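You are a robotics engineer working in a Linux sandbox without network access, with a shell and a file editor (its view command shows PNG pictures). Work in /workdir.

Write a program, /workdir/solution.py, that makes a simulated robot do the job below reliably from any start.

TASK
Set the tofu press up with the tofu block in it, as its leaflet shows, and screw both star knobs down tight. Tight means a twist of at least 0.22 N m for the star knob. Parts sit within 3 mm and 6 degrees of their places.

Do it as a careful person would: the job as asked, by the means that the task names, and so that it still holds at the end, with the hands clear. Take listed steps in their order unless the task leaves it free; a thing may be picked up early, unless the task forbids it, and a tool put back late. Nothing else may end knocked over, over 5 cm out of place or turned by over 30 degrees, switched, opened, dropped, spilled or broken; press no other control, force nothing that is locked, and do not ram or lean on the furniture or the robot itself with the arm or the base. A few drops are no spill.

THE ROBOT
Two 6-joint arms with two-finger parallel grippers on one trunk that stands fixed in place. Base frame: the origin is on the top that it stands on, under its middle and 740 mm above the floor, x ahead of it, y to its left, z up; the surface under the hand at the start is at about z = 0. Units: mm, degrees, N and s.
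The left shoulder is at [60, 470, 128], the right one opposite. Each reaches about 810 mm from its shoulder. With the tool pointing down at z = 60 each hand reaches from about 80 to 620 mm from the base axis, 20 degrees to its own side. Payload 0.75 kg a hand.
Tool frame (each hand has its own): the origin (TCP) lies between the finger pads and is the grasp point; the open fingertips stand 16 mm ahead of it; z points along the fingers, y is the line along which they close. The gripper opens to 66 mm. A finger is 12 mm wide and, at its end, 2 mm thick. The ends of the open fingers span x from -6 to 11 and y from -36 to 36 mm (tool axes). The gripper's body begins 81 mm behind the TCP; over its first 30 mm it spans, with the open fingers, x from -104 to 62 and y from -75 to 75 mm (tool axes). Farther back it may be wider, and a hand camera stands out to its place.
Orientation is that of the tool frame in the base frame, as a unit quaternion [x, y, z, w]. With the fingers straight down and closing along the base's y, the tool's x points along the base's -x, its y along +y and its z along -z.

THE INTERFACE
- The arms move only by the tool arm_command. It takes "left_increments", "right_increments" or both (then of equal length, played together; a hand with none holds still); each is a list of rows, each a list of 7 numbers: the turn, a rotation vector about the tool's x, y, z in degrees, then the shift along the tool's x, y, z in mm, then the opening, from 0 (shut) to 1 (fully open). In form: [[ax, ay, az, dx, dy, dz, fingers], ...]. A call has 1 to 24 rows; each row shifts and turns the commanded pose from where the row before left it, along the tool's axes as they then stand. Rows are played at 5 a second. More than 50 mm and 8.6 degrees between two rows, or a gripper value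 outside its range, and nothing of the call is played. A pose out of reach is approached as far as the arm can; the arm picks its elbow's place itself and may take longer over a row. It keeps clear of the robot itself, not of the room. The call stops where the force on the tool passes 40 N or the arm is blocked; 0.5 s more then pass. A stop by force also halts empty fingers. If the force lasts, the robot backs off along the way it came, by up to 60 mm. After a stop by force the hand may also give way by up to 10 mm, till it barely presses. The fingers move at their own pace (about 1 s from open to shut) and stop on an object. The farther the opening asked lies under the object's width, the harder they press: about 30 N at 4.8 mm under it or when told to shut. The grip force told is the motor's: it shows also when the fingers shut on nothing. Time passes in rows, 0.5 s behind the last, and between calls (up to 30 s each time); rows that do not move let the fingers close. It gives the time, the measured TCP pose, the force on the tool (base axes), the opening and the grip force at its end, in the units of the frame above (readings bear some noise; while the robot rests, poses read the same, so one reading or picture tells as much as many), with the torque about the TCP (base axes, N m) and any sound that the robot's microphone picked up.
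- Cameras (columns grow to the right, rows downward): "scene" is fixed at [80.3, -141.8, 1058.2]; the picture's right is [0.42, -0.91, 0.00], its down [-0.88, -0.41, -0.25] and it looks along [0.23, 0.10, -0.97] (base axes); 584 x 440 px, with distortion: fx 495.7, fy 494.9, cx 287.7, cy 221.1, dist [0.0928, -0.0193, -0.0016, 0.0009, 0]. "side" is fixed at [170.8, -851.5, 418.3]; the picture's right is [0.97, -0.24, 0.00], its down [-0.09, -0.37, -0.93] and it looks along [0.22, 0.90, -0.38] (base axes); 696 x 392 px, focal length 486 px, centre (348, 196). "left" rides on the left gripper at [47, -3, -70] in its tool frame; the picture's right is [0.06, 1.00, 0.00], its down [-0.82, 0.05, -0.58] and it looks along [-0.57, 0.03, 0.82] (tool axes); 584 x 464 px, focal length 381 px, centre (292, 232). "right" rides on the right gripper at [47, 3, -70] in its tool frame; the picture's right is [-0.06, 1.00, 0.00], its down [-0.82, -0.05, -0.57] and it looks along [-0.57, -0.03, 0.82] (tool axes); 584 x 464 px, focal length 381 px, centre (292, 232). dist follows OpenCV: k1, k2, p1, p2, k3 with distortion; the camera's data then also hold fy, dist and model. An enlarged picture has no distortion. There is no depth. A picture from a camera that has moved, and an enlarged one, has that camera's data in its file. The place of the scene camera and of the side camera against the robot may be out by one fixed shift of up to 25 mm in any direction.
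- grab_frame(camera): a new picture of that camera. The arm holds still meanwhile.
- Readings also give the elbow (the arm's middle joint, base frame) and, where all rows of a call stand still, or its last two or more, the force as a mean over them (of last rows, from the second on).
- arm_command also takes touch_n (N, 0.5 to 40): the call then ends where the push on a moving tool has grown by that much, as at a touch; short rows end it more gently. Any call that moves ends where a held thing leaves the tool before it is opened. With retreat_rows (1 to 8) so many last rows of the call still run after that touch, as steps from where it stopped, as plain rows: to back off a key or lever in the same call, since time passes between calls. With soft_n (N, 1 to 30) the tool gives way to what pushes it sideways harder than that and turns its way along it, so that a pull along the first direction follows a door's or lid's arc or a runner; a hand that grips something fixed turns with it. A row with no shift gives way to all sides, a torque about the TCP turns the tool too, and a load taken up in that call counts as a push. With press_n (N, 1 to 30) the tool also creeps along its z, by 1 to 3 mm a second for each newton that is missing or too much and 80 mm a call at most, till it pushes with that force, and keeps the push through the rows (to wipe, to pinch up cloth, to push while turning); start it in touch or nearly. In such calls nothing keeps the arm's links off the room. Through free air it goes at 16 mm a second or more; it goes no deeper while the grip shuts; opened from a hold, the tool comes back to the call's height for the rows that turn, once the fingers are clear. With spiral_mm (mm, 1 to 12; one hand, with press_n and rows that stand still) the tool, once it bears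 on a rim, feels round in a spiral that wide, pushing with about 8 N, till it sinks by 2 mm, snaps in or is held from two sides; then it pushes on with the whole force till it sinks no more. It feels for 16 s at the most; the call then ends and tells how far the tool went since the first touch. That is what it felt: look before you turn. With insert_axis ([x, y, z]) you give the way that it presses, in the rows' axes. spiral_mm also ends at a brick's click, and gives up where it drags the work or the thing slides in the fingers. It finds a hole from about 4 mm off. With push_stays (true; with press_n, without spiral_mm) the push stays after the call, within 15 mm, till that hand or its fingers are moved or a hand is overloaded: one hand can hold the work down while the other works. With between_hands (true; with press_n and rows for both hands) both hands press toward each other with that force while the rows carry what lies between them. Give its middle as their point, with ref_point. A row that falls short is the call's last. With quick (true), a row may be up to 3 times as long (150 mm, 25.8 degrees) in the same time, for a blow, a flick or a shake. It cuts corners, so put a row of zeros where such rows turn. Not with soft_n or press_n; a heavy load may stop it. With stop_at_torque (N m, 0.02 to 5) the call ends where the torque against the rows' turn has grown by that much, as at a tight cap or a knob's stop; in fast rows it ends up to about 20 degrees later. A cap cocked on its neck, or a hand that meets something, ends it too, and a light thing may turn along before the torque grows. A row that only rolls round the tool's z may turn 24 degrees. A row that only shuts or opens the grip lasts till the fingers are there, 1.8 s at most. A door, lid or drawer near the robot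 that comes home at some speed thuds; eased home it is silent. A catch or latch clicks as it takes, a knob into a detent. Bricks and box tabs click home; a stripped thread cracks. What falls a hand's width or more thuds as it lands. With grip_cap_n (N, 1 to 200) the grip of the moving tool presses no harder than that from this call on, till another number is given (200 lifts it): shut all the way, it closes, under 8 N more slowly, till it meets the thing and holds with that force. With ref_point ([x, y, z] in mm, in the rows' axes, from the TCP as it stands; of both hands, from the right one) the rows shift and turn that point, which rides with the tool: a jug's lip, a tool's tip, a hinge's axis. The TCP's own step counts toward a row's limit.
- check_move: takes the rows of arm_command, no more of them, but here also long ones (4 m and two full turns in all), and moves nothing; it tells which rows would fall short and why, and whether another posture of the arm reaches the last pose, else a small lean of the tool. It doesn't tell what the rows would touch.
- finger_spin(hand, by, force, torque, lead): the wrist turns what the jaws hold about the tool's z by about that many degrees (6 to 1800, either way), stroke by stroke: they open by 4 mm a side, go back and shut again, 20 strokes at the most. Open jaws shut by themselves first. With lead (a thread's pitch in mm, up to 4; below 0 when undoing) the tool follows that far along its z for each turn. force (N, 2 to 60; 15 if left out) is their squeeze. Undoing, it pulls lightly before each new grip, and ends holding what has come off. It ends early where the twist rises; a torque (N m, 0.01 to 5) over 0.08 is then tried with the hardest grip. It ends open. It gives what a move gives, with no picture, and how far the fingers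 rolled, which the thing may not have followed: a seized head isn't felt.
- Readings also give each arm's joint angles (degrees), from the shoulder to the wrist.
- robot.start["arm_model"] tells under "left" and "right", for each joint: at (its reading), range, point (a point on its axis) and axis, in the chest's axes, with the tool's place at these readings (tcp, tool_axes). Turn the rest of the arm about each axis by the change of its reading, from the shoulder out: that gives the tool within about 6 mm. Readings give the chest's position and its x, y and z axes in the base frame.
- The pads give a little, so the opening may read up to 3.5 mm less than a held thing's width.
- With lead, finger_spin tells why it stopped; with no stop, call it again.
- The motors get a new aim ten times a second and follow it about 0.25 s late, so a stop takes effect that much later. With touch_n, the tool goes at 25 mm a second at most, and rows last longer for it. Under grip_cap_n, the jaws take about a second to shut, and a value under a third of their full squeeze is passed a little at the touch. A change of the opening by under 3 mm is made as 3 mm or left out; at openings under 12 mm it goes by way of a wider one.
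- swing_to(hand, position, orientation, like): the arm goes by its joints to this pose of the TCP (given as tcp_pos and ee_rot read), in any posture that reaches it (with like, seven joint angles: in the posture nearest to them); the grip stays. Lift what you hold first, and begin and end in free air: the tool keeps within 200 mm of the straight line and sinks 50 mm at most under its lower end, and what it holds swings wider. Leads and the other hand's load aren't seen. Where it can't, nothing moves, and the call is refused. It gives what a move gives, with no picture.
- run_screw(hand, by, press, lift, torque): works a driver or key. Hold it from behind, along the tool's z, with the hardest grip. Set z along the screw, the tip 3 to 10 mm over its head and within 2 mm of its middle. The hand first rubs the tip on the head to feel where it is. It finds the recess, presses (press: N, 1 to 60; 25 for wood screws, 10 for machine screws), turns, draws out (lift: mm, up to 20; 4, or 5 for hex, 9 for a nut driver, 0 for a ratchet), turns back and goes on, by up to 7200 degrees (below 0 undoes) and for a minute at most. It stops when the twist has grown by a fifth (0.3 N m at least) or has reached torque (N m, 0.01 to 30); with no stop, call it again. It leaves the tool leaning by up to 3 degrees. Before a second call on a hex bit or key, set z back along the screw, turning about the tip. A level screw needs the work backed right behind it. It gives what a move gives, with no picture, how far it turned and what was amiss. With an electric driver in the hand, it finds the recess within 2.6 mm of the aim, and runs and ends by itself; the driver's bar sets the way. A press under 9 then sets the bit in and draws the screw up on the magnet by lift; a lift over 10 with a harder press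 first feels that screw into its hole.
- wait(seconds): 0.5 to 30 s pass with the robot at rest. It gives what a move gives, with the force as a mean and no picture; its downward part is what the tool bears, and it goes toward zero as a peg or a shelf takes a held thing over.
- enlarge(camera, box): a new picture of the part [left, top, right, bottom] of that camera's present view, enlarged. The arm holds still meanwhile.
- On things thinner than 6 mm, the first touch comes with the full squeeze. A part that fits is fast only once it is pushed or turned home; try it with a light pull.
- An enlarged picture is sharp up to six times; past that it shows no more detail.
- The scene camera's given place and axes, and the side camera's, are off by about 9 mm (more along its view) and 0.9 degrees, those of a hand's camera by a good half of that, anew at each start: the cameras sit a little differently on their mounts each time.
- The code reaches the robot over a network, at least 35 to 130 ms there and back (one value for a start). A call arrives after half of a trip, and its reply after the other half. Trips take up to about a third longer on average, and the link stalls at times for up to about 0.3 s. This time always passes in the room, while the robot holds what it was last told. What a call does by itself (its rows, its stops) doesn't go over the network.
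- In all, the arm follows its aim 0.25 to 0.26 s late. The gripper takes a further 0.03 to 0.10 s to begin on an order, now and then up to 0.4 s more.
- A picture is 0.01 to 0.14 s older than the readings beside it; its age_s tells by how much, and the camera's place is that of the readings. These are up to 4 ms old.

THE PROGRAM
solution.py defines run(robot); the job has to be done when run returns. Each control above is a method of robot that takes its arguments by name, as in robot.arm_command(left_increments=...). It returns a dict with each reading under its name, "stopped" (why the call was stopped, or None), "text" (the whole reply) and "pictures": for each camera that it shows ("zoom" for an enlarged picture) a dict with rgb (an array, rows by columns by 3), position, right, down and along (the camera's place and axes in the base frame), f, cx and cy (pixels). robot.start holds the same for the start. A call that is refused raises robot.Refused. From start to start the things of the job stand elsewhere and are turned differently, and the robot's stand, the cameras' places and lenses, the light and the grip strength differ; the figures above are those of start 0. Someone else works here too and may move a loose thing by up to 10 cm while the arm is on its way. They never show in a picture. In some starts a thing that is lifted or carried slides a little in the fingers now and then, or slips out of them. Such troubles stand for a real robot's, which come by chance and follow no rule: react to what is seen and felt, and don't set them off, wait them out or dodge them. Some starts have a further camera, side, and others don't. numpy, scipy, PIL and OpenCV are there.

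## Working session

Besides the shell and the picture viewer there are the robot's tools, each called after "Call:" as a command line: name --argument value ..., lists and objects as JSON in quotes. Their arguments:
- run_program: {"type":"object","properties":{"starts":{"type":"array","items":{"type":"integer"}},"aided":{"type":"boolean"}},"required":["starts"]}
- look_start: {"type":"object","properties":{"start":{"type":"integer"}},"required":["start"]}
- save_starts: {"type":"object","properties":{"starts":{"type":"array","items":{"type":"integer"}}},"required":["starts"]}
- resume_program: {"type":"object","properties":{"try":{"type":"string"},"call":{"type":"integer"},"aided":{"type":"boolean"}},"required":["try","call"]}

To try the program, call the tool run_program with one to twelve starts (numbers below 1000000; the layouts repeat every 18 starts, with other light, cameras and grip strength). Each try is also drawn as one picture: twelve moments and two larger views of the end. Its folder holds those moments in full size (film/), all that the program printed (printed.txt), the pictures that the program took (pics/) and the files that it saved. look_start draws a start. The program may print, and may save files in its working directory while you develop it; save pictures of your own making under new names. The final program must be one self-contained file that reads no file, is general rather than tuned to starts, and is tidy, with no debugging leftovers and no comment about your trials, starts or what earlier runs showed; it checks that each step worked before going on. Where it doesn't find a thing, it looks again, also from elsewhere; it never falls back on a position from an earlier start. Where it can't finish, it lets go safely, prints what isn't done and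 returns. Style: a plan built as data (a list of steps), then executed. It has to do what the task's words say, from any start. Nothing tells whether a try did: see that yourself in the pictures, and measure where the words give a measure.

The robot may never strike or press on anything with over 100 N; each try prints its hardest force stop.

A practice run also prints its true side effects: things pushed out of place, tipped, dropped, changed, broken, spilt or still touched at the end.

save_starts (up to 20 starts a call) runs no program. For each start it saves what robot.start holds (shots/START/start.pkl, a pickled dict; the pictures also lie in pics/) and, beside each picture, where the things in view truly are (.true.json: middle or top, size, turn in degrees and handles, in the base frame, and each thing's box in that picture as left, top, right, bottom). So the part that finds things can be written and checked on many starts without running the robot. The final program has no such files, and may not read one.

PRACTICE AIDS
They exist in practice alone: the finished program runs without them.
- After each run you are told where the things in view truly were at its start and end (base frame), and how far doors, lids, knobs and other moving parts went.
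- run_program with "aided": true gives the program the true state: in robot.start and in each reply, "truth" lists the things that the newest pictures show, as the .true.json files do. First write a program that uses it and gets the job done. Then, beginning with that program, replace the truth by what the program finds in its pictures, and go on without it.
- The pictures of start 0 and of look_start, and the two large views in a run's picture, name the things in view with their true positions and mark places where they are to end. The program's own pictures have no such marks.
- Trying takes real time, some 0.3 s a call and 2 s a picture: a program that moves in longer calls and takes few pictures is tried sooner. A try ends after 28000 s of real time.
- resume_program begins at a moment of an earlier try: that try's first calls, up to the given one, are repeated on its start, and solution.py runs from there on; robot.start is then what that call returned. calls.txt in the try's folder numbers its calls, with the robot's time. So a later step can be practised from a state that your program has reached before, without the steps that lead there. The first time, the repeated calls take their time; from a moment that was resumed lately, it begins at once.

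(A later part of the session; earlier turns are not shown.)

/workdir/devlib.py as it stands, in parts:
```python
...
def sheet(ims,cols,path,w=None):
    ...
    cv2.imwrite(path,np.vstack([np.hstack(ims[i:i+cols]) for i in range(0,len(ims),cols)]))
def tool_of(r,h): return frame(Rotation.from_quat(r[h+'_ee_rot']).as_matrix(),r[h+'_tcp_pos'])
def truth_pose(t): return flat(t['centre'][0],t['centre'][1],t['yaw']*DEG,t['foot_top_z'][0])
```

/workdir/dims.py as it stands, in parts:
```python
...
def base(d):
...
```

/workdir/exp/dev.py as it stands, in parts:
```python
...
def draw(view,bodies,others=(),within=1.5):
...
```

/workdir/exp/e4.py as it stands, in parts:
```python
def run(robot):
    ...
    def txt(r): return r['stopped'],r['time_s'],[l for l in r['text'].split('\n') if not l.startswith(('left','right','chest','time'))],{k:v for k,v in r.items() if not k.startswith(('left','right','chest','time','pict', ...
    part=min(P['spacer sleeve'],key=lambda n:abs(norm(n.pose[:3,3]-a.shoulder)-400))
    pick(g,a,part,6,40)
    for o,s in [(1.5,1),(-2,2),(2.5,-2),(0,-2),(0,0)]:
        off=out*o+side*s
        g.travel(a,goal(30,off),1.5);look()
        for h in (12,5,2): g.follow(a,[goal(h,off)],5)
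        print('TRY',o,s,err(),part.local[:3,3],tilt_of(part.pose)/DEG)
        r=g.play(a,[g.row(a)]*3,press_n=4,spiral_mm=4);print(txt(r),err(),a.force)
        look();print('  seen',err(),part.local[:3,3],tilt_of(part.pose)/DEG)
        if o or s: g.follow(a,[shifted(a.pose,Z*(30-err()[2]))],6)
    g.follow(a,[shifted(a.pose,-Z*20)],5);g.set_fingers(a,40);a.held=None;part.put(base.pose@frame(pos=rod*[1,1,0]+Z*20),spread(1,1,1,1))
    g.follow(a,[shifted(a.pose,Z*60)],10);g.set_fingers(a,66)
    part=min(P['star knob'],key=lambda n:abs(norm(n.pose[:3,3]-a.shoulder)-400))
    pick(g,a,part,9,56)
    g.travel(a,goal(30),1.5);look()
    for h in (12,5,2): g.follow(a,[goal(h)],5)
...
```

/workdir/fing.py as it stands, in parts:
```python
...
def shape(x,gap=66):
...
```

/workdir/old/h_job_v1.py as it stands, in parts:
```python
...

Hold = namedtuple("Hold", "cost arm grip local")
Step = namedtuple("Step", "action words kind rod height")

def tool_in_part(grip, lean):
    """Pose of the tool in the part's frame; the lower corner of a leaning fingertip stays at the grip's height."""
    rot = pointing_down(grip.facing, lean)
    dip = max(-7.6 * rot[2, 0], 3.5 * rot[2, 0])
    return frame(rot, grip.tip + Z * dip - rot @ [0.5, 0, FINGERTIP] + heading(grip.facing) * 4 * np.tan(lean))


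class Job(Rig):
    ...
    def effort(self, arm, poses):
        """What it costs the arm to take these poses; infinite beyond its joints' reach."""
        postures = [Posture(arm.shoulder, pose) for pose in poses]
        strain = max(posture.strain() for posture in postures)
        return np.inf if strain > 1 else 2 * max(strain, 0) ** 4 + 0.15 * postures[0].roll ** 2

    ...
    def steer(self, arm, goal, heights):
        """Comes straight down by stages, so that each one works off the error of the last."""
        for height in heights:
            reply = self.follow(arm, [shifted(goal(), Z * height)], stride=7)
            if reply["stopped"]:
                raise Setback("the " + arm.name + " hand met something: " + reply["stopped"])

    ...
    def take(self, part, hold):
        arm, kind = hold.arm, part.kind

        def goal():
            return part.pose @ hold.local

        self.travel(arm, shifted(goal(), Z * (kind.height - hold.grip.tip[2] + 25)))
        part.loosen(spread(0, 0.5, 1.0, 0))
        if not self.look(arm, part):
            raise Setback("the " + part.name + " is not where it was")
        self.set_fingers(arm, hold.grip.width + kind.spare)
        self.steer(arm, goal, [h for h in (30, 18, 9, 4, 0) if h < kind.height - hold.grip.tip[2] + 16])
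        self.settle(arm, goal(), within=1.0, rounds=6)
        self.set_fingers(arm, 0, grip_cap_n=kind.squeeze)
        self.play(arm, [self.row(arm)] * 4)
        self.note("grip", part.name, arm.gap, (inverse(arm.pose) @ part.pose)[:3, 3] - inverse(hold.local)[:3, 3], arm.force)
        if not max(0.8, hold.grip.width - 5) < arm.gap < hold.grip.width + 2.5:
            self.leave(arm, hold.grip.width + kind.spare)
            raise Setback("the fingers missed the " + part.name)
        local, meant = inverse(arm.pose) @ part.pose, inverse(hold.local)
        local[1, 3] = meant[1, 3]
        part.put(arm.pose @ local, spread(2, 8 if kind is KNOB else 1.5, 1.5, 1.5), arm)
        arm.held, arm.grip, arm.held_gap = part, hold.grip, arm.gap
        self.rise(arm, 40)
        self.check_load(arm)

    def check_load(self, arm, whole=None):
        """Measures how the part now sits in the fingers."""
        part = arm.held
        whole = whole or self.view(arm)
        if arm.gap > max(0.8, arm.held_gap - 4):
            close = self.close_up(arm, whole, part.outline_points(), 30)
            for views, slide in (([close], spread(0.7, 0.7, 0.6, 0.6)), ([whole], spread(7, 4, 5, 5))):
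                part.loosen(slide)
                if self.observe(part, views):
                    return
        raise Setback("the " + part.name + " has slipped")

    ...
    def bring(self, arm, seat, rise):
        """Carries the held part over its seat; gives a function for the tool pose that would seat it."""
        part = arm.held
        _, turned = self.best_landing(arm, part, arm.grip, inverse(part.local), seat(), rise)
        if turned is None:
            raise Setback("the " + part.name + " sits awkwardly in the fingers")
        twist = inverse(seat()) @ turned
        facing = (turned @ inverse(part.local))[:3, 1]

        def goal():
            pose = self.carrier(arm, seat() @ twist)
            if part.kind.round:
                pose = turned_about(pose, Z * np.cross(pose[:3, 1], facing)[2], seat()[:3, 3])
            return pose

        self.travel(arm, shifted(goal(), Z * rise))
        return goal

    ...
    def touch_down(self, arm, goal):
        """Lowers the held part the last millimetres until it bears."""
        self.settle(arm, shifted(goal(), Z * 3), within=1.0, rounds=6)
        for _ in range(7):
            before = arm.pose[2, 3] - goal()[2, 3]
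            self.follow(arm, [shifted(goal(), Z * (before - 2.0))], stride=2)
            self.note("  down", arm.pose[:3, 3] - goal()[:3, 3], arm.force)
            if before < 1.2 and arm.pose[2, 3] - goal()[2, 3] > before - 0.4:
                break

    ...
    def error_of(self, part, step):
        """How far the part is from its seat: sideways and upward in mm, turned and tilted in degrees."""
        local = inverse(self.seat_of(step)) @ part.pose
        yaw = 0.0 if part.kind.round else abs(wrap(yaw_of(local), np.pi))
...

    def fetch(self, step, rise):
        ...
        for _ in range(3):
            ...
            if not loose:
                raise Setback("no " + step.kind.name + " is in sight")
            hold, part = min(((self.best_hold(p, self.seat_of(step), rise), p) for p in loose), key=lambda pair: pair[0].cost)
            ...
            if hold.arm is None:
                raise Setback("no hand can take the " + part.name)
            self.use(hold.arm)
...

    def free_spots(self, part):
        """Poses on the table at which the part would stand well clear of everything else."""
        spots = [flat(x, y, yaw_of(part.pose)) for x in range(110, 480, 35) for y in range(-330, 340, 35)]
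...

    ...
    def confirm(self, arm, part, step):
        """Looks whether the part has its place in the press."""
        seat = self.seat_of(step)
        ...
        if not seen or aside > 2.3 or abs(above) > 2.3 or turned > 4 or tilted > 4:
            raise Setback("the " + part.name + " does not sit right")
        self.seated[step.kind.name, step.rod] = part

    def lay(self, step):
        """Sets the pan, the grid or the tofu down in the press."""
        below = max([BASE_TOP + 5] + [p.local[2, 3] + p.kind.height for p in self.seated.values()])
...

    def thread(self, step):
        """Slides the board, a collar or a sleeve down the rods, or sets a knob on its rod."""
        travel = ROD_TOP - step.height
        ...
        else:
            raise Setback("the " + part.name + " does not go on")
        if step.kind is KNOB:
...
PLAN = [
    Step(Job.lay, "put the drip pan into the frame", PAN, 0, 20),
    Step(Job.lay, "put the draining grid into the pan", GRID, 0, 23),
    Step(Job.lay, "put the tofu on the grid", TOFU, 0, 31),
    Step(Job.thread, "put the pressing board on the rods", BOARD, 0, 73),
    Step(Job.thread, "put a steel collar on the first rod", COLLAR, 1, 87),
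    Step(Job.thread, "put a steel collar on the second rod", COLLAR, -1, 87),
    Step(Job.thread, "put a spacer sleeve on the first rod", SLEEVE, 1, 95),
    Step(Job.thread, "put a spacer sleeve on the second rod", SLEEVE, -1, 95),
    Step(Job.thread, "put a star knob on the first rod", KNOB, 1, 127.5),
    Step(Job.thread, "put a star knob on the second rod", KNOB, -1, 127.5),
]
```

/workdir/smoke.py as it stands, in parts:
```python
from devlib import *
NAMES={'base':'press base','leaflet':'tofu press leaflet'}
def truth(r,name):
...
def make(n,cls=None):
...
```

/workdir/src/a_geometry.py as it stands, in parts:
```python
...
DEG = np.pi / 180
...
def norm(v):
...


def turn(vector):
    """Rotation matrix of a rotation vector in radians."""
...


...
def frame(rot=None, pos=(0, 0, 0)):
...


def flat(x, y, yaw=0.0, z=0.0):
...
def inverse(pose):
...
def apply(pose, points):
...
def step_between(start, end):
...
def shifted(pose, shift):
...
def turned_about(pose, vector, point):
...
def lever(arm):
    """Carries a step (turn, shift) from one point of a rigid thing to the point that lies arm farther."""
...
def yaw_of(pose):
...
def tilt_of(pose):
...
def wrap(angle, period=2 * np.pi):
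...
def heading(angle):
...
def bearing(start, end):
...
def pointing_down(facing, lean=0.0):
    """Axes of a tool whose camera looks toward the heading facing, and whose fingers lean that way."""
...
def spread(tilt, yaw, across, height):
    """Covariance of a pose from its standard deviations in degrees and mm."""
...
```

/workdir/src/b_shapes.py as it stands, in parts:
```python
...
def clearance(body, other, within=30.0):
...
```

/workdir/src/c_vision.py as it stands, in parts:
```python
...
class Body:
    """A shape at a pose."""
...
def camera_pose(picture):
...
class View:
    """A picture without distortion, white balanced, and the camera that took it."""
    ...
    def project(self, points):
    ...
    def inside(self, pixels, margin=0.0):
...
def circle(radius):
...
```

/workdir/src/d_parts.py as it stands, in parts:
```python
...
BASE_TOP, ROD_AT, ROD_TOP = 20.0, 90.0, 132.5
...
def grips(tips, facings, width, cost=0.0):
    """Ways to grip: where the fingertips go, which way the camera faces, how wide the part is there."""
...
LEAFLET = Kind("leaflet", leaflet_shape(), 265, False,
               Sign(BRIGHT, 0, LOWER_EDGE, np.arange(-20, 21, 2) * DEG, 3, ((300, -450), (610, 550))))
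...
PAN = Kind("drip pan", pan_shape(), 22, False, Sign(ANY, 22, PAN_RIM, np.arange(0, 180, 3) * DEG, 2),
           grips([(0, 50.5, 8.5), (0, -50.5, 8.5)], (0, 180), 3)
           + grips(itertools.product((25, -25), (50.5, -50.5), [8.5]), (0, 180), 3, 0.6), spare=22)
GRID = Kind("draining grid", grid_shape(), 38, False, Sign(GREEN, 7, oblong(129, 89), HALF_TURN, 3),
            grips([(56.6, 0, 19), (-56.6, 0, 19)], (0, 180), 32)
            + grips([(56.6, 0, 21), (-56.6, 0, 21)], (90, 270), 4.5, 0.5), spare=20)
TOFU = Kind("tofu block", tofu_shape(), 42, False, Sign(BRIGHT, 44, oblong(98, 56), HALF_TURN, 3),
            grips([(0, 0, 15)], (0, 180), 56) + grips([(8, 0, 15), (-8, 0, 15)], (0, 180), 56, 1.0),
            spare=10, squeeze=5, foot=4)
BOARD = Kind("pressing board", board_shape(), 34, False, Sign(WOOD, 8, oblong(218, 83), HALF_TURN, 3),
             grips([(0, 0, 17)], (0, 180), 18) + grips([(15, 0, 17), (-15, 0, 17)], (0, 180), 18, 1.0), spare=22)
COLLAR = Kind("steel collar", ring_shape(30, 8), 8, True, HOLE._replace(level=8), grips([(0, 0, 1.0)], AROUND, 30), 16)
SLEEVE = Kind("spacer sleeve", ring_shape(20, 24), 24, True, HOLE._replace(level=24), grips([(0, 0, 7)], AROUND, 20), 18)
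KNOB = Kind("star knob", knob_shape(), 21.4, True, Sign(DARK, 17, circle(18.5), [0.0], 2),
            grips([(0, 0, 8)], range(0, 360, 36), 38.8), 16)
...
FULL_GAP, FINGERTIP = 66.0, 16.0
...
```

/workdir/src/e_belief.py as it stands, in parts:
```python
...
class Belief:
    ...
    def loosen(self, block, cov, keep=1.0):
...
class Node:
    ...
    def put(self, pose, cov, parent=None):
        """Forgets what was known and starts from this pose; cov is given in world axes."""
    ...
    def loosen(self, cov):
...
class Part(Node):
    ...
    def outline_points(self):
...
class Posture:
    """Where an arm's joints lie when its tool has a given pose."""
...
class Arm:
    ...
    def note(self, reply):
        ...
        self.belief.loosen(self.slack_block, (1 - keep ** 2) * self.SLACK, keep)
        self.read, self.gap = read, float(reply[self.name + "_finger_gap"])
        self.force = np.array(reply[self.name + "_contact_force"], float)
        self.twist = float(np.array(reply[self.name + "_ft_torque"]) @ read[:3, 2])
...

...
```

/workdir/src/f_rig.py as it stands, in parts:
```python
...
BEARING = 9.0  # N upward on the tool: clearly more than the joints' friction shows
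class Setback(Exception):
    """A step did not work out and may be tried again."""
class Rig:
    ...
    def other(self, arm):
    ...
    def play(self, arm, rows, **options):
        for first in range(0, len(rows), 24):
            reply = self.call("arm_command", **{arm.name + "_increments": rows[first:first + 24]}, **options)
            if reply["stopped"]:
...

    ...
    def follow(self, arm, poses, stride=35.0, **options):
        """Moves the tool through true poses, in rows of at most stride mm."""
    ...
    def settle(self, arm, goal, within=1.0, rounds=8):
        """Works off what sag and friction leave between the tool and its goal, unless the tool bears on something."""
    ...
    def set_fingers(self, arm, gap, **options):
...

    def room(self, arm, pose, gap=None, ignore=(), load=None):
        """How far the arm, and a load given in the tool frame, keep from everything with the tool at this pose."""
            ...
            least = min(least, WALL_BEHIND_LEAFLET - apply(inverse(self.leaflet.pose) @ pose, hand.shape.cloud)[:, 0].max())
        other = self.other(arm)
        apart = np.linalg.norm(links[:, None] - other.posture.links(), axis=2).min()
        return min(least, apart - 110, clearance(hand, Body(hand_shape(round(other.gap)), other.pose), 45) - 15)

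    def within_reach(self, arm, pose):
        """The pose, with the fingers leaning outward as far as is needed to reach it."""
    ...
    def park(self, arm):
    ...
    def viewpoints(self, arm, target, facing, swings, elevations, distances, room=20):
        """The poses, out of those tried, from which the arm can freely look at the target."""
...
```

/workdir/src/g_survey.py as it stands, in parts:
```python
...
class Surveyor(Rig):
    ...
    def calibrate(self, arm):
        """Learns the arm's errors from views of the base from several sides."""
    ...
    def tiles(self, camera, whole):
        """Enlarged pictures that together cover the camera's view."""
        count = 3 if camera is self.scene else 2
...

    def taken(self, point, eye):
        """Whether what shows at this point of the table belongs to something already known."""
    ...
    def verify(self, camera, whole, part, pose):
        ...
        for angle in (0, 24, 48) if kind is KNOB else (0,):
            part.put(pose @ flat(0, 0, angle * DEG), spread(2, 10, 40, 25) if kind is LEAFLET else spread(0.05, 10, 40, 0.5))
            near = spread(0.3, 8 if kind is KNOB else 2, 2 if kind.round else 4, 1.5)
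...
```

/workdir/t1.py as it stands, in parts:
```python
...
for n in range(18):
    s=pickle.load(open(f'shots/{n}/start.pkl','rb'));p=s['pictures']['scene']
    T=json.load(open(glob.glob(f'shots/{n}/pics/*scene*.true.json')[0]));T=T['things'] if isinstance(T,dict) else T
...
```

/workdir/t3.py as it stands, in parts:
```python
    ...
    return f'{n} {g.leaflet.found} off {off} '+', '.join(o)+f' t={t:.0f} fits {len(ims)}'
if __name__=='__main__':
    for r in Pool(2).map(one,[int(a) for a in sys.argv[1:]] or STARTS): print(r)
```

```bash
cd /workdir && python3 - <<'E'
p='src/d_parts.py';s=open(p).read()
s=s.replace('''            grips([(56.6, 0, 19), (-56.6, 0, 19)], (0, 180), 32)
            + grips([(56.6, 0, 21), (-56.6, 0, 21)], (90, 270), 4.5, 0.5), spare=20)''',
'''            grips([(56.6, 0, 19)], [180], 32) + grips([(-56.6, 0, 19)], [0], 32)
            + grips([(56.6, 0, 21), (-56.6, 0, 21)], (90, 270), 4.5, 2.0), spare=20)''')
open(p,'w').write(s)
p='src/g_survey.py';s=open(p).read()
s=s.replace('spread(0.05, 10, 40, 0.5))','spread(0.05, 10, 40, 0.5 + kind.foot / 2))')
open(p,'w').write(s)
E
cat > src/h_handler.py <<'E'


# ---------------------------------------------------------------- taking and carrying parts

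Hold = namedtuple("Hold", "cost arm grip local")
NO_HOLD = Hold(np.inf, None, None, None)
LIFT = 40.0


def tool_in_part(grip, lean):
    """Pose of the tool in the part's frame; the lower corner of a leaning fingertip stays at the grip's height."""
    rot = pointing_down(grip.facing, lean)
    dip = max(-7.6 * rot[2, 0], 3.5 * rot[2, 0])
    return frame(rot, grip.tip + Z * dip - rot @ [0.5, 0, FINGERTIP] + heading(grip.facing) * 4 * np.tan(lean))


def cheapest(options, default=None):
    return min(options, key=lambda option: option[0], default=default)


class Handler(Surveyor):
    # ---- choosing how to hold a part

    def effort(self, arm, poses):
        """What it costs the arm to take these poses; infinite beyond its joints' reach."""
        postures = [Posture(arm.shoulder, pose) for pose in poses]
        strain = max(posture.strain() for posture in postures)
        return np.inf if strain > 1 else 2 * max(strain, 0) ** 4 + 0.15 * postures[0].roll ** 2

    def crowding(self, arm, poses, gap, part):
        room = min(self.room(arm, pose, gap, [part]) for pose in poses)
        return np.inf if room < 1.5 else 3 * max(0.0, 1 - room / 16) ** 2

    def best_landing(self, arm, part, grip, local, seat, rise):
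        """The best of the ways in which a part held like this can stand on the seat, as (cost, pose of the part)."""
        options = []
        for angle in range(0, 360, 15) if part.kind.round else (0, 180):
            turned = seat @ flat(0, 0, angle * DEG)
            poses = [turned @ local, shifted(turned @ local, Z * rise)]
            options.append((self.effort(arm, poses), turned, poses))
        best = (np.inf, None)
        for effort, turned, poses in sorted(options, key=lambda option: option[0]):
            if effort < best[0]:
                best = cheapest([best, (effort + self.crowding(arm, poses, grip.width + 8, part), turned)])
        return best

    def best_hold(self, part, seat, rise, arms=None, pose=None):
        """The cheapest way to take the part from where it is, or from the given pose, and to put it on the seat."""
        pose, options = part.pose if pose is None else pose, []
        for arm, grip, lean in itertools.product(arms or self.arms, part.kind.grips, range(-30, 37, 6)):
            local = tool_in_part(grip, lean * DEG)
            poses = [pose @ local, shifted(pose @ local, Z * LIFT)]
            cost = grip.cost + (abs(lean) / 16) ** 1.5 * (1 if lean > 0 else 1.3) + self.effort(arm, poses)
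            options.append((cost, arm, grip, lean, local, poses))
        best, landed = NO_HOLD, {}
        for cost, arm, grip, lean, local, poses in sorted(options, key=lambda option: option[0]):
            if cost >= best.cost:
                break
            key = (arm, lean, part.kind.round or id(grip))
            if key not in landed:
                landed[key] = self.best_landing(arm, part, grip, local, seat, rise)[0]
            cost += landed[key]
            if cost < best.cost:
                cost += self.crowding(arm, poses, min(FULL_GAP, grip.width + part.kind.spare), part)
            best = cheapest([best, Hold(cost, arm, grip, local)])
        return best

    def free_spots(self, part):
        """Poses on the table at which the part would stand well clear of everything else."""
        others = [Body(thing.shape, thing.pose) for thing in self.parts + self.fixtures if thing is not part]
        yaws = [0] if part.kind.round else range(0, 180, 45)
        spots = [flat(x, y, yaw * DEG) for x in range(110, 500, 30) for y in range(-300, 280, 30) for yaw in yaws]
        spots = [spot for spot in spots if not self.taken(spot[:3, 3], self.scene)]
        return (spot for spot in sorted(spots, key=lambda s: max(norm(s[:2, 3] - a.shoulder[:2]) for a in self.arms))
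                if all(clearance(Body(part.shape, spot), other, 30) >= 30 for other in others))

    def best_relay(self, part, seat, rise, worth):
        """A free spot to which one hand can bring the part for a better hold, as (hold for bringing it, spot)."""
        best = (worth, NO_HOLD, None)
        for spot in itertools.islice(self.free_spots(part), 14):
            cost = self.best_hold(part, seat, rise, pose=spot).cost
            if cost < best[0]:
                first = self.best_hold(part, spot, LIFT)
                best = cheapest([best, (cost + 0.4 * first.cost, first, spot)])
        return best[1:]

    # ---- taking a part

    def inspect(self, arm, part, facing):
        """Looks at the part from some way off, and from another side where the first look fails."""
        target, size = apply(part.pose, Z * part.kind.height / 2), norm(np.subtract(*part.shape.bounds))
        for swings in ((0, 40, -40), (90, -90, 135, -135, 180)):
            poses = self.viewpoints(arm, target, facing, swings, (62, 48, 78, 36), (200 + 0.6 * size, 280 + 0.6 * size))
            for pose in itertools.islice(poses, 1):
                self.travel(arm, pose, within=12)
                if self.look(arm, part):
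                    return True
        return False

    def steer(self, arm, goal, heights):
        """Comes straight down by stages, so that each one works off the error of the last."""
        for height in heights:
            reply = self.follow(arm, [shifted(goal(), Z * height)], stride=7)
            if reply["stopped"] or (height > 5 and arm.force[2] > BEARING + 6):
                raise Setback("the " + arm.name + " hand met something on its way down")

    def play_in_grip(self, arm, slide):
        """How far the held part may have moved between the pads, as a covariance; slide is in mm and degrees."""
        carry = lever(arm.held.pose[:3, 3] - arm.pose[:3, 3]) @ np.kron(np.eye(2), arm.pose[:3, :3])
        sizes = np.array([0.3 * DEG, DEG, 0.3 * DEG, 1, 0.15, 1]) * slide
        return carry @ np.diag(sizes ** 2) @ carry.T

    def shut_on(self, arm, part, grip):
        """Shuts the fingers and, where they meet the part's width, lets the part ride on the hand."""
        self.set_fingers(arm, 0, grip_cap_n=part.kind.squeeze)
        self.play(arm, [self.row(arm)] * 4)
        self.note("  grip", part.name, arm.gap, (inverse(arm.pose) @ part.pose)[:3, 3], arm.force)
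        if not max(0.8, grip.width - 5) < arm.gap < grip.width + 2.5:
            self.leave(arm, grip.width + part.kind.spare)
            raise Setback("the fingers missed the " + part.name)
        arm.held, arm.grip, arm.held_gap = part, grip, arm.gap

    def take(self, part, hold):
        arm, kind = hold.arm, part.kind

        def goal():
            return part.pose @ hold.local

        above = kind.height - hold.grip.tip[2]
        self.travel(arm, shifted(goal(), Z * (above + 25)))
        part.loosen(spread(0, 0.5, 1.0, 0))
        if not self.look(arm, part):
            raise Setback("the " + part.name + " is not where it was")
        self.set_fingers(arm, hold.grip.width + kind.spare)
        self.settle(arm, shifted(goal(), Z * (above + 8)), within=1.5, rounds=4)
        self.steer(arm, goal, [height for height in (22, 14, 8, 4, 1) if height < above + 4])
        self.settle(arm, goal(), within=1.0, rounds=6)
        self.shut_on(arm, part, hold.grip)
        local = inverse(arm.pose) @ part.pose
        local[1, 3] = inverse(hold.local)[1, 3]
        part.put(arm.pose @ local, spread(1.5, 8 if kind is KNOB else 1.5, 1.0, 1.0), arm)
        self.rise(arm, LIFT)
        self.check_load(arm)

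    def check_load(self, arm, whole=None):
        """Measures how the part now sits in the fingers."""
        part = arm.held
        if arm.gap > max(0.8, arm.held_gap - 4):
            view = self.close_up(arm, whole or self.view(arm), part.outline_points(), 45)
            for slide in (1.2, 6):
                part.loosen(self.play_in_grip(arm, slide))
                if self.observe(part, view, near=self.play_in_grip(arm, slide + 4)):
                    self.note("  load", (inverse(arm.pose) @ part.pose)[:3, 3], tilt_of(part.pose) / DEG, arm.gap)
                    return
        raise Setback("the " + part.name + " has slipped")

    def fetch(self, parts, seat, rise):
        """Gets one of the parts into a hand that can put it on the seat, by way of the table if need be."""
        for _ in range(3):
            _, hold, part = cheapest((hold.cost, hold, part) for part in parts for hold in [self.best_hold(part, seat, rise)])
            goal = (seat, rise)
            if hold.cost > 5.5:
                for each in sorted(parts, key=lambda each: norm(each.pose[:3, 3] - seat[:3, 3])):
                    first, spot = self.best_relay(each, seat, rise, hold.cost - 1.0)
                    if first.arm:
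                        hold, part, goal = first, each, (spot, LIFT)
                        break
            if not hold.arm:
                break
            self.park(self.other(hold.arm))
            if not self.inspect(hold.arm, part, yaw_of(part.pose) + hold.grip.facing):
                raise Setback("the " + part.name + " is not where it was")
            hold = self.best_hold(part, *goal, arms=[hold.arm])
            if hold.arm:
                self.note("hold", part.name, hold.arm.name, round(hold.cost, 2), hold.grip.tip, hold.grip.facing / DEG, "lean", round(np.arccos(-hold.local[2, 2]) / DEG), "" if goal[0] is seat else ("relay", goal[0][:2, 3]))
                self.take(part, hold)
                if goal[0] is seat:
                    return hold.arm
                self.put_down(hold.arm, goal[0])
        raise Setback("no hand can take the " + parts[0].name + " to its place")

    # ---- setting a part down

    def bring(self, arm, seat, rise):
        """Carries the held part over its seat; gives a function for the tool pose that would seat it."""
        part = arm.held
        _, turned = self.best_landing(arm, part, arm.grip, inverse(part.local), seat(), rise)
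        if turned is None:
            raise Setback("the " + part.name + " sits awkwardly in the fingers")
        twist, closing = inverse(seat()) @ turned, (turned @ inverse(part.local))[:3, 1]

        def goal():
            pose = seat() @ twist @ inverse(part.local)
            if part.kind.round:
                pose = turned_about(pose, Z * np.cross(pose[:3, 1], closing)[2], seat()[:3, 3])
            return pose

        self.travel(arm, shifted(goal(), Z * rise))
        return goal

    def touch_down(self, arm, goal):
        """Lowers the held part the last millimetres until it bears."""
        self.settle(arm, shifted(goal(), Z * 3), within=1.0, rounds=6)
        for _ in range(7):
            before = arm.pose[2, 3] - goal()[2, 3]
            self.follow(arm, [shifted(goal(), Z * (before - 2.0))], stride=2)
            self.note("  down", arm.pose[:3, 3] - goal()[:3, 3], arm.force)
            if arm.force[2] > BEARING or (before < 1.2 and arm.pose[2, 3] - goal()[2, 3] > before - 0.4):
                break

    def leave(self, arm, gap):
        part, arm.held = arm.held, None
        if part:
            part.put(part.pose, spread(0.7, 1.5, 1.5, 1.0))
        self.set_fingers(arm, gap, grip_cap_n=200)
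        self.rise(arm, 45)
        self.set_fingers(arm, FULL_GAP)

    def put_down(self, arm, spot):
        part, goal = arm.held, self.bring(arm, lambda: spot, LIFT)
        self.check_load(arm)
        self.steer(arm, goal, (20, 9, 4))
        self.touch_down(arm, goal)
        self.leave(arm, arm.grip.width + 12)
        part.put(flat(*part.pose[:2, 3], yaw_of(part.pose)), spread(0.1, 3, 4, 0.3))
E
cat > src/i_job.py <<'E'


# ---------------------------------------------------------------- the job

Step = namedtuple("Step", "action words kind rod height")
THREAD_PITCH, KNOB_ON_TIP, KNOB_SEAT = 1.25, 127.5, 119.0


class Job(Handler):
    def __init__(self, robot):
        super().__init__(robot)
        self.seated = {}

    def loose(self, kind):
        parts = [part for part in self.parts if part.kind is kind and part not in self.seated.values()]
        if not parts:
            raise Setback("no " + kind.name + " is in sight")
        return parts

    def seat_of(self, step):
        return self.base.pose @ flat(step.rod * ROD_AT, 0, z=step.height)

    def error_of(self, part, step):
        """How far the part is from its seat: sideways and upward in mm, turned and tilted in degrees."""
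        local = inverse(self.seat_of(step)) @ part.pose
        yaw = 0.0 if part.kind.round else abs(wrap(yaw_of(local), np.pi))
        return norm(local[:2, 3]), local[2, 3], yaw / DEG, tilt_of(local) / DEG

    def sight(self, arm, rods=(), whole=None):
        """Measures the press, and the ends of these rods, from where the hand is."""
        whole = whole or self.view(arm)
        if arm.held:
            self.check_load(arm, whole)
        seen = self.observe(self.base, whole, least=0.45)
        for rod in rods:
            points = apply(self.base.pose, [(rod * ROD_AT, 0, ROD_TOP), (rod * ROD_AT, 0, ROD_TOP - 50)])
            if whole.inside(whole.project(points)).any():
                seen |= self.observe(self.base, self.close_up(arm, whole, points, 30))
        if not seen:
            raise Setback("the base is not where it was")

    def confirm(self, arm, part, step):
        """Looks whether the part has its place in the press."""
        seat = self.seat_of(step)
        local = inverse(seat) @ part.pose
        start = flat(0, 0, yaw_of(local)) if part.kind.round else flat(*local[:2, 3], yaw_of(local))
        part.put(seat @ start, spread(1.0, 1.5, 0.7 if part.kind.round else 2, 1.5), self.base)
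        self.base.loosen(spread(0, 0.3, 0.7, 0))
        if not part.kind.round:
            self.inspect(arm, self.base, bearing(arm.shoulder, seat[:3, 3]))
        whole = self.view(arm)
        if part.kind.round:
            self.observe(self.base, whole, least=0.45)
        seen = self.observe(part, self.close_up(arm, whole, part.outline_points(), 30), near=spread(3, 3, 5, 4))
        aside, above, turned, tilted = self.error_of(part, step)
        self.note("CONFIRM", part.name, seen, np.array([aside, above, turned, tilted]))
        if not seen or aside > 2.3 or abs(above) > 2.3 or turned > 4 or tilted > 4:
            raise Setback("the " + part.name + " does not sit right")
        self.seated[step.kind.name, step.rod] = part

    def lay(self, step):
        """Sets the pan, the grid or the tofu down in the press."""
        below = max([BASE_TOP + 5] + [part.local[2, 3] + part.kind.height for part in self.seated.values()])
        rise = below - step.height + 16
        arm = self.fetch(self.loose(step.kind), self.seat_of(step), rise)
        part, goal = arm.held, self.bring(arm, lambda: self.seat_of(step), rise)
        self.sight(arm)
        self.settle(arm, shifted(goal(), Z * (rise - 9)), within=1.5, rounds=5)
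        self.sight(arm)
        self.steer(arm, goal, [height for height in (28, 20, 12, 6, 3) if height < rise - 12])
        self.touch_down(arm, goal)
        self.leave(arm, arm.grip.width + 10)
        self.confirm(arm, part, step)

    def thread(self, step):
        """Slides the board, a collar or a sleeve down the rods, or sets a knob on its rod."""
        travel = ROD_TOP - step.height
        arm = self.fetch(self.loose(step.kind), self.seat_of(step), travel + 12)
        part, goal = arm.held, self.bring(arm, lambda: self.seat_of(step), travel + 12)
        rods = [step.rod] if step.rod else [1, -1]
        for _ in range(4):
            self.settle(arm, shifted(goal(), Z * (travel + 12)), within=2, rounds=3)
            self.sight(arm, rods)
            self.steer(arm, goal, [travel + 7, travel + 4])
            self.settle(arm, shifted(goal(), Z * (travel + 3)), within=1.0, rounds=6)
            self.note("  over", step_between(shifted(goal(), Z * travel), arm.pose) / [DEG, DEG, DEG, 1, 1, 1])
            reply = self.play(arm, [self.row(arm)] * 3, press_n=4, spiral_mm=4,
                              insert_axis=[float(v) for v in -arm.pose[2, :3]])
            self.note("  felt", reply["text"][:200].replace("\n", " "), arm.force)
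            self.base.loosen(spread(0, 0.2, 0.5, 0))
            self.sight(arm, rods)
            self.note("  now", np.array(self.error_of(part, step)))
            if self.error_of(part, step)[1] < travel - 3:
                break
            self.rise(arm, 12)
        else:
            raise Setback("the " + part.name + " does not go on")
        left = self.error_of(part, step)[1]
        self.steer(arm, goal, np.arange(left - 5, 0, -5))
        self.note("  slid", np.array(self.error_of(part, step)), arm.force)
        self.leave(arm, arm.grip.width + 12)
        self.confirm(arm, part, step)

    def screw(self, step):
        pass


PLAN = [
    Step(Job.lay, "put the drip pan into the frame", PAN, 0, 20),
    Step(Job.lay, "put the draining grid into the pan", GRID, 0, 23),
    Step(Job.lay, "put the tofu on the grid", TOFU, 0, 31),
    Step(Job.thread, "put the pressing board on the rods", BOARD, 0, 73),
    Step(Job.thread, "put a steel collar on the first rod", COLLAR, 1, 87),
    Step(Job.thread, "put a steel collar on the second rod", COLLAR, -1, 87),
    Step(Job.thread, "put a spacer sleeve on the first rod", SLEEVE, 1, 95),
    Step(Job.thread, "put a spacer sleeve on the second rod", SLEEVE, -1, 95),
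    Step(Job.thread, "put a star knob on the first rod", KNOB, 1, KNOB_ON_TIP),
    Step(Job.thread, "put a star knob on the second rod", KNOB, -1, KNOB_ON_TIP),
]
E
cat > plan_test.py <<'E'
from devlib import *
from multiprocessing import Pool
NAMES={'base':'press base','leaflet':'tofu press leaflet'}
LEAF={4:(626,15,-90),5:(626,15,-90),10:(545,20,-90)}
class Kin:
    def __init__(s,n):
        s.start=pickle.load(open(f'shots/{n}/start.pkl','rb'));s.r={k:v for k,v in s.start.items() if k!='pictures'};s.r['stopped']=None;s.r['text']='';s.calls=s.rows=0;s.g=None;s.minroom=99
        for h in('left','right'): s.r[h+'_contact_force']=[0,0,0]
    def arm_command(s,**k):
        s.calls+=1
        for a in s.g.arms:
            h=a.name
            if h+'_increments' not in k: continue
            T=tool_of(s.r,h)
            for row in k[h+'_increments']:
                assert norm(row[:3])<=8.6 or (norm(row[:2])<1e-9 and abs(row[2])<=24),row
                T=T@frame(turn(np.array(row[:3])*DEG),row[3:6]);s.rows+=1
                s.r[h+'_finger_gap']=max(row[6]*66,s.width)
                st=Posture(a.shoulder,T).strain()
                if st>1.12: s.log.append(f'   STRAIN {st:.2f} {h} {T[:3,3]}')
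            if 'spiral_mm' in k: T=shifted(T,-Z*8)
            s.r[h+'_tcp_pos']=T[:3,3];s.r[h+'_ee_rot']=Rotation.from_matrix(T[:3,:3]).as_quat()
        return s.r
class Dry(Job):
    def view(s,*a): return View.__new__(View)
    def close_up(s,*a): return None
    def look(s,*a,**k): return True
    def observe(s,*a,**k): return True
    def sight(s,*a,**k): pass
    def shut_on(s,arm,part,grip):
        s.robot.width=grip.width-1;super().shut_on(arm,part,grip)
    def note(s,*w):
        if w[0] in('hold','stroke'): s.robot.log.append(' '.join(map(str,w)))
def one(n):
    r=Kin(n);r.log=[];r.width=0;g=r.g=Dry(r)
    T=[]
    for f in glob.glob(f'shots/{n}/pics/*.true.json'):
        t=json.load(open(f));t=t['things'] if isinstance(t,dict) else t
        T+=[x for x in t if not any(x['name']==y['name'] and x['centre']==y['centre'] for y in T)]
    for p in g.inventory:
        x=next((x for x in T if x['name']==NAMES.get(p.name,p.name)),None)
        if x is None: x=dict(centre=LEAF[n][:2],yaw=LEAF[n][2],foot_top_z=[0])
        else: T.remove(x)
        P=truth_pose(x)
        if p.kind is LEAFLET: P=P@flat(0,0,90*DEG)@flat(-96,0)
        p.put(P,spread(1,1,1,1));p.found=True
    t=time.process_time()
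    try:
        for arm in g.arms: g.follow(arm,[g.within_reach(arm,shifted(arm.pose,Z*max(5.0,270-arm.pose[2,3])))])
        for a in g.arms: g.park(a)
        for a in g.arms: g.calibrate(a)
        for step in PLAN:
            try: step.action(g,step)
            except Setback as e:
                r.log.append('   FAIL '+step.words+': '+str(e))
                for a in g.arms: a.held=None;g.park(a)
                p=g.loose(step.kind)[0] if (step.kind.name,step.rod) not in g.seated else g.seated[step.kind.name,step.rod]
                p.put(g.seat_of(step),spread(1,1,1,1),g.base);g.seated[step.kind.name,step.rod]=p
    except Setback as e: r.log.append('   FAIL '+str(e))
    open(f'tmp/plan{n}.txt','w').write('\n'.join(r.log))
    short=[]
    for l in r.log:
        w=l.split()
        if w[0]=='hold':
            i=w.index('left' if 'left' in w else 'right');short.append(f"{w[i-1][:4]}:{w[i][0]}{float(w[i+1]):.0f}/{w[w.index('lean')+1]}"+('>' if 'relay' in l else ''))
    return f'{n:2d} t={time.process_time()-t:.0f} calls {r.calls} '+' '.join(short)+''.join('\n'+l for l in r.log if 'FAIL' in l)+(' STRAINS %d'%k if (k:=sum('STRAIN' in l for l in r.log)) else '')
if __name__=='__main__':
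    for r in Pool(2).imap(one,[int(a) for a in sys.argv[1:]] or range(18)): print(r,flush=True)
E
export OMP_NUM_THREADS=1 OPENBLAS_NUM_THREADS=1; time python3 plan_test.py 2>&1 | tail -60
```

```text
 0 t=40 calls 222 pan:l2/0 grid:l4/12 bloc:l2/6 boar:r4/24 slee:r1/6 slee:r5/36 knob:r0/6 knob:r5/36
   FAIL put a steel collar on the first rod: no hand can take the steel collar to its place
   FAIL put a steel collar on the second rod: no hand can take the steel collar to its place
/workdir/src/h_handler.py:175: RuntimeWarning: invalid value encountered in arccos
  self.note("hold", part.name, hold.arm.name, round(hold.cost, 2), hold.grip.tip, hold.grip.facing / DEG, "lean", round(np.arccos(-hold.local[2, 2]) / DEG), "" if goal[0] is seat else ("relay", goal[0][:2, 3]))
multiprocessing.pool.RemoteTraceback: 
"""
Traceback (most recent call last):
  File "/workdir/plan_test.py", line 53, in one
    try: step.action(g,step)
         ~~~~~~~~~~~^^^^^^^^
  File "/workdir/src/i_job.py", line 78, in thread
    arm = self.fetch(self.loose(step.kind), self.seat_of(step), travel + 12)
  File "/workdir/src/h_handler.py", line 175, in fetch
    self.note("hold", part.name, hold.arm.name, round(hold.cost, 2), hold.grip.tip, hold.grip.facing / DEG, "lean", round(np.arccos(-hold.local[2, 2]) / DEG), "" if goal[0] is seat else ("relay", goal[0][:2, 3]))
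                                                                                                                    ~~~~~^^^^^^^^^^^^^^^^^^^^^^^^^^^^^^^^^^^^
ValueError: cannot convert float NaN to integer
"""

The above exception was the direct cause of the following exception:

Traceback (most recent call last):
  File "/workdir/plan_test.py", line 68, in <module>
    for r in Pool(2).imap(one,[int(a) for a in sys.argv[1:]] or range(18)): print(r,flush=True)
             ~~~~~~~~~~~~^^^^^^^^^^^^^^^^^^^^^^^^^^^^^^^^^^^^^^^^^^^^^^^^^
ValueError: cannot convert float NaN to integer
real	0m43.431s
user	1m25.733s
sys	0m0.117s
```

```bash
cd /workdir && python3 - <<'E'
p='src/h_handler.py';s=open(p).read()
s=s.replace('round(np.arccos(-hold.local[2, 2]) / DEG)','round(np.arcsin(hold.local[2, 0]) / DEG)')
s=s.replace('poses = [turned @ local, shifted(turned @ local, Z * rise)]','poses = [shifted(turned @ local, Z * height) for height in (8 if part.kind is COLLAR else 0, rise)]')
s=s.replace('if hold.cost > 5.5:','if hold.cost > (3.5 if part.kind.round else 5.5):')
open(p,'w').write(s)
E
export OMP_NUM_THREADS=1 OPENBLAS_NUM_THREADS=1; time python3 plan_test.py 2>&1 | tail -60
```

```text
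 0 t=71 calls 380 pan:l2/0 grid:l4/12 bloc:l2/-6 boar:r4/-24 coll:r1/-6 coll:r0/0> coll:r5/-36 slee:r1/-6 slee:r3/-30> slee:r5/-36 knob:r0/-6 knob:r0/0> knob:r0/0> knob:r0/0>
   FAIL put a star knob on the second rod: no hand can take the star knob to its place
 1 t=8 calls 277 pan:r3/-12 grid:l5/0 bloc:l4/-12 boar:r2/-12 coll:l1/-12 coll:r1/0 slee:l1/-6 slee:r1/0 knob:r3/-24 knob:r0/0
 2 t=60 calls 351 pan:l3/-12 grid:l1/0> grid:l8/-30 bloc:l3/-12 boar:r4/-18 coll:r1/-6 coll:l1/0 slee:r2/-6 slee:r0/0> slee:r4/-30 knob:r1/-6 knob:r1/0> knob:r3/-30
 3 t=43 calls 280 pan:l2/0 grid:l3/12 bloc:l1/0 boar:r1/-6 coll:l2/-12 coll:r2/-6 slee:r1/-6> slee:r4/-24 slee:r1/0 knob:r3/-24 knob:r0/0
   FAIL put a steel collar on the second rod: there is no clear way for the right arm
 4 t=42 calls 284 pan:l2/-6 grid:l4/12 bloc:l2/-6 boar:r4/-24 coll:l1/0 coll:r1/-6 slee:r0/0> slee:r4/-30 slee:r3/12 knob:l1/-12 knob:r1/-6
   FAIL put a star knob on the first rod: there is no clear way for the left arm
 5 t=6 calls 251 pan:l3/-12 grid:r4/12 bloc:l4/-12 boar:r2/-18 coll:l1/-6 coll:r1/0 slee:l3/-24 slee:r1/-6 knob:r3/-24 knob:r0/-6
   FAIL put the draining grid into the pan: there is no clear way for the right arm
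 6 t=6 calls 273 pan:l2/0 grid:l4/12 bloc:l2/-6 boar:r1/0 coll:r1/-6 coll:r1/0 slee:r1/-6 slee:r1/0 knob:r0/0 knob:r1/6
 7 t=25 calls 286 pan:l2/0 grid:l4/12 bloc:l1/0 boar:r1/-6 coll:r1/0 coll:r4/-24 slee:r1/0 slee:l1/0 knob:r0/0 knob:r1/6> knob:r3/-24
   FAIL put a steel collar on the second rod: there is no clear way for the right arm
 8 t=28 calls 303 pan:l2/0 grid:l3/12 bloc:l1/0 boar:r3/-24 coll:r1/-6 coll:l1/0 slee:r1/-6 slee:r0/0> slee:r7/-36 knob:r0/-6 knob:l2/-18
 9 t=25 calls 286 pan:l2/0 grid:l3/12 bloc:l1/0 boar:r5/-24 coll:l1/0 coll:r2/-12 slee:l1/0 slee:r2/-12 knob:r0/0> knob:l1/-12
   FAIL put a star knob on the first rod: no hand can take the star knob to its place
10 t=28 calls 277 pan:l2/0 grid:l3/12 bloc:l0/0 boar:r0/0 coll:r3/-18 coll:r1/0 slee:r4/-18 slee:r1/0 knob:r2/-18 knob:r1/6
11 t=7 calls 281 pan:l2/0 grid:l3/12 bloc:l0/0 boar:r3/-18 coll:l1/0 coll:r1/0 slee:l1/0 slee:r1/0 knob:l0/-6 knob:r0/0
12 t=10 calls 270 pan:l2/0 grid:l5/-6 bloc:l4/12 boar:r2/-6 coll:r1/0 coll:r3/-18 slee:r1/0 slee:r4/-24 knob:r0/0 knob:r2/-18
13 t=6 calls 275 pan:l2/0 grid:l3/12 bloc:l1/0 boar:r2/-12 coll:r3/-18 coll:r1/-6 slee:r3/-18 slee:r2/-6 knob:r2/-18 knob:r0/-6
14 t=39 calls 327 pan:l2/0 grid:l3/12 bloc:l0/0 boar:r2/-18 coll:r1/0 coll:r1/12> coll:r6/-36 slee:r2/-6 slee:l2/-6 knob:r0/0 knob:r0/0> knob:r5/-36
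15 t=49 calls 307 pan:l2/0 grid:l3/12 bloc:l1/0 boar:r4/-24 coll:r1/-6 coll:r0/0> coll:r1/-6> slee:r2/-6 slee:l1/0 knob:r1/-6 knob:r0/0>
   FAIL put a steel collar on the second rod: there is no clear way for the right arm
   FAIL put a star knob on the second rod: no hand can take the star knob to its place
16 t=9 calls 225 pan:l2/0 grid:l4/12 bloc:l1/0 coll:l1/0 coll:r2/-12 slee:l2/-6 slee:r3/-12 knob:r3/-24 knob:r2/-12
   FAIL put the pressing board on the rods: no hand can take the pressing board to its place
   FAIL put a steel collar on the first rod: there is no clear way for the left arm
17 t=26 calls 340 pan:l2/0 grid:l3/12 bloc:l1/0 boar:r2/-12 coll:r1/0 coll:l1/0 slee:r1/0 slee:l1/0 knob:r0/0 knob:r0/0> knob:r1/-6> knob:r1/-6>
   FAIL put a star knob on the second rod: no hand can take the star knob to its place
real	4m17.262s
user	8m9.629s
sys	0m0.137s
```

```bash
cd /workdir && python3 - <<'E'
p='src/f_rig.py';s=open(p).read()
s=s.replace('def room(self, arm, pose, gap=None, ignore=(), load=None):','def room(self, arm, pose, gap=None, ignore=(), load=None, alone=False):')
s=s.replace('''        other = self.other(arm)
        apart =''','''        if alone:
            return least
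        other = self.other(arm)
        apart =''')
open(p,'w').write(s)
p='src/h_handler.py';s=open(p).read()
s=s.replace('self.room(arm, pose, gap, [part])','self.room(arm, pose, gap, [part], alone=True)')
s=s.replace('round(np.arcsin(hold.local[2, 0]) / DEG)','round(-np.arcsin(hold.local[2, 0]) / DEG)')
open(p,'w').write(s)
E
export OMP_NUM_THREADS=1 OPENBLAS_NUM_THREADS=1; time python3 plan_test.py 2>&1 | tail -60
```

```text
 0 t=21 calls 352 pan:l2/0 grid:l4/-12 bloc:l2/6 boar:r4/24 coll:r1/6 coll:r0/0> coll:l1/0 slee:r1/6 slee:r3/30> slee:l1/0 knob:r0/6 knob:r0/0> knob:l0/0
 1 t=7 calls 277 pan:r3/12 grid:l5/0 bloc:l4/12 boar:r2/12 coll:l1/12 coll:r1/0 slee:l1/6 slee:r1/0 knob:r3/24 knob:r0/0
 2 t=24 calls 327 pan:l3/12 grid:l1/0> grid:r7/18 bloc:l3/12 boar:r4/18 coll:r1/6 coll:l1/0 slee:r2/6 slee:r0/0> slee:l1/0 knob:r1/6 knob:r1/0> knob:l0/0
   FAIL put the draining grid into the pan: there is no clear way for the right arm
 3 t=15 calls 283 pan:l2/0 grid:l3/-12 bloc:l1/0 boar:r1/6 coll:l2/12 coll:r2/6 slee:r1/6> slee:l1/0 slee:r1/0 knob:r3/24 knob:r0/0
   FAIL put a steel collar on the second rod: there is no clear way for the right arm
 4 t=14 calls 286 pan:l2/6 grid:l4/-12 bloc:l2/6 boar:r4/24 coll:l1/0 coll:r1/6 slee:r0/0> slee:l1/0 slee:r3/-12 knob:l1/12 knob:r1/6
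   FAIL put a star knob on the first rod: there is no clear way for the left arm
 5 t=7 calls 251 pan:l3/12 grid:r4/-12 bloc:l4/12 boar:r2/18 coll:l1/6 coll:r1/0 slee:l3/24 slee:r1/6 knob:r3/24 knob:r0/6
   FAIL put the draining grid into the pan: there is no clear way for the right arm
 6 t=7 calls 273 pan:l2/0 grid:l4/-12 bloc:l2/6 boar:r1/0 coll:r1/6 coll:r1/0 slee:r1/6 slee:r1/0 knob:r0/0 knob:r1/-6
 7 t=6 calls 172 pan:l2/0 grid:l4/-12 bloc:l1/0 boar:r1/6 coll:r1/0 coll:l3/6
   FAIL put a steel collar on the second rod: there is no clear way for the left arm
   FAIL there is no clear way for the left arm
 8 t=13 calls 304 pan:l2/0 grid:l3/-12 bloc:l1/0 boar:r3/24 coll:r1/6 coll:l1/0 slee:r1/6 slee:r0/0> slee:l1/0 knob:r0/6 knob:l2/18
 9 t=10 calls 307 pan:l2/0 grid:l3/-12 bloc:l1/0 boar:r5/24 coll:l1/0 coll:r2/12 slee:l1/0 slee:r2/12 knob:r0/0> knob:l0/0 knob:r1/6
10 t=7 calls 282 pan:l2/0 grid:l3/-12 bloc:l0/0 boar:r0/0 coll:r3/18 coll:r1/0 slee:l2/6 slee:r1/0 knob:l2/18 knob:r1/-6
11 t=8 calls 282 pan:l2/0 grid:l3/-12 bloc:l0/0 boar:r3/18 coll:l1/0 coll:r1/0 slee:l1/0 slee:r1/0 knob:l0/6 knob:r0/0
12 t=12 calls 270 pan:l2/0 grid:l5/6 bloc:l4/-12 boar:r2/6 coll:r1/0 coll:r3/18 slee:r1/0 slee:r4/24 knob:r0/0 knob:r2/18
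13 t=7 calls 275 pan:l2/0 grid:l3/-12 bloc:l1/0 boar:r2/12 coll:r3/18 coll:r1/6 slee:r3/18 slee:r2/6 knob:r2/18 knob:r0/6
14 t=16 calls 334 pan:l2/0 grid:l3/-12 bloc:l0/0 boar:r2/18 coll:r1/0 coll:r1/-12> coll:l1/0 slee:r2/6 slee:l2/6 knob:r0/0 knob:r0/0> knob:l0/0
15 t=15 calls 330 pan:l2/0 grid:l3/-12 bloc:l1/0 boar:r4/24 coll:r1/6 coll:r0/0> coll:l1/0 slee:r2/6 slee:l1/0 knob:r1/6 knob:r0/0> knob:l0/0
16 t=10 calls 230 pan:l2/0 grid:l4/-12 bloc:l1/0 coll:l1/0 coll:r2/12 slee:l2/6 slee:r3/12 knob:l2/18 knob:r2/12
   FAIL put the pressing board on the rods: no hand can take the pressing board to its place
   FAIL put a steel collar on the first rod: there is no clear way for the left arm
17 t=16 calls 292 pan:l2/0 grid:l3/-12 bloc:l1/0 boar:r2/12 coll:l1/6 coll:r1/0> slee:r1/0 slee:l1/0 knob:r0/0 knob:r0/0> knob:l0/0
   FAIL put a steel collar on the second rod: there is no clear way for the right arm
real	1m52.633s
user	3m34.406s
sys	0m0.112s
```

```bash
cd /workdir && cat > t4.py <<'E'
from smoke import *
ims=[]
for n in (25,28,23,27):
    g=make(n);v=g.view(g.scene);im=draw(v,[])
    for z in range(0,701,100):
        p=v.project(np.array([0,0,z]));cv2.circle(im,tuple(int(x) for x in p),3,(0,0,255),-1);cv2.putText(im,str(z),tuple(int(x) for x in p),0,.4,(0,255,255))
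    ims.append(im);print(n,g.scene.pose[:3,3])
for n in (0,1):
    s=pickle.load(open(f'shots/{n}/start.pkl','rb'))
    if 'side' in s['pictures']:
        p=s['pictures']['side'];v=View(p,Body(None,camera_pose(p)));im=draw(v,[])
        for z in range(0,701,100):
            q=v.project(np.array([0,0,z]));cv2.circle(im,tuple(int(x) for x in q),3,(0,0,255),-1)
        ims.append(im)
sheet(ims,3,'tmp/a.jpg',w=584)
E
python3 t4.py
```

```text
25 [-129.7 -179.7 1061. ]
28 [-178.1  -98.5 1078.5]
23 [ 337.7  -19.7 1154.3]
27 [-162.   339.  1391.9]
```

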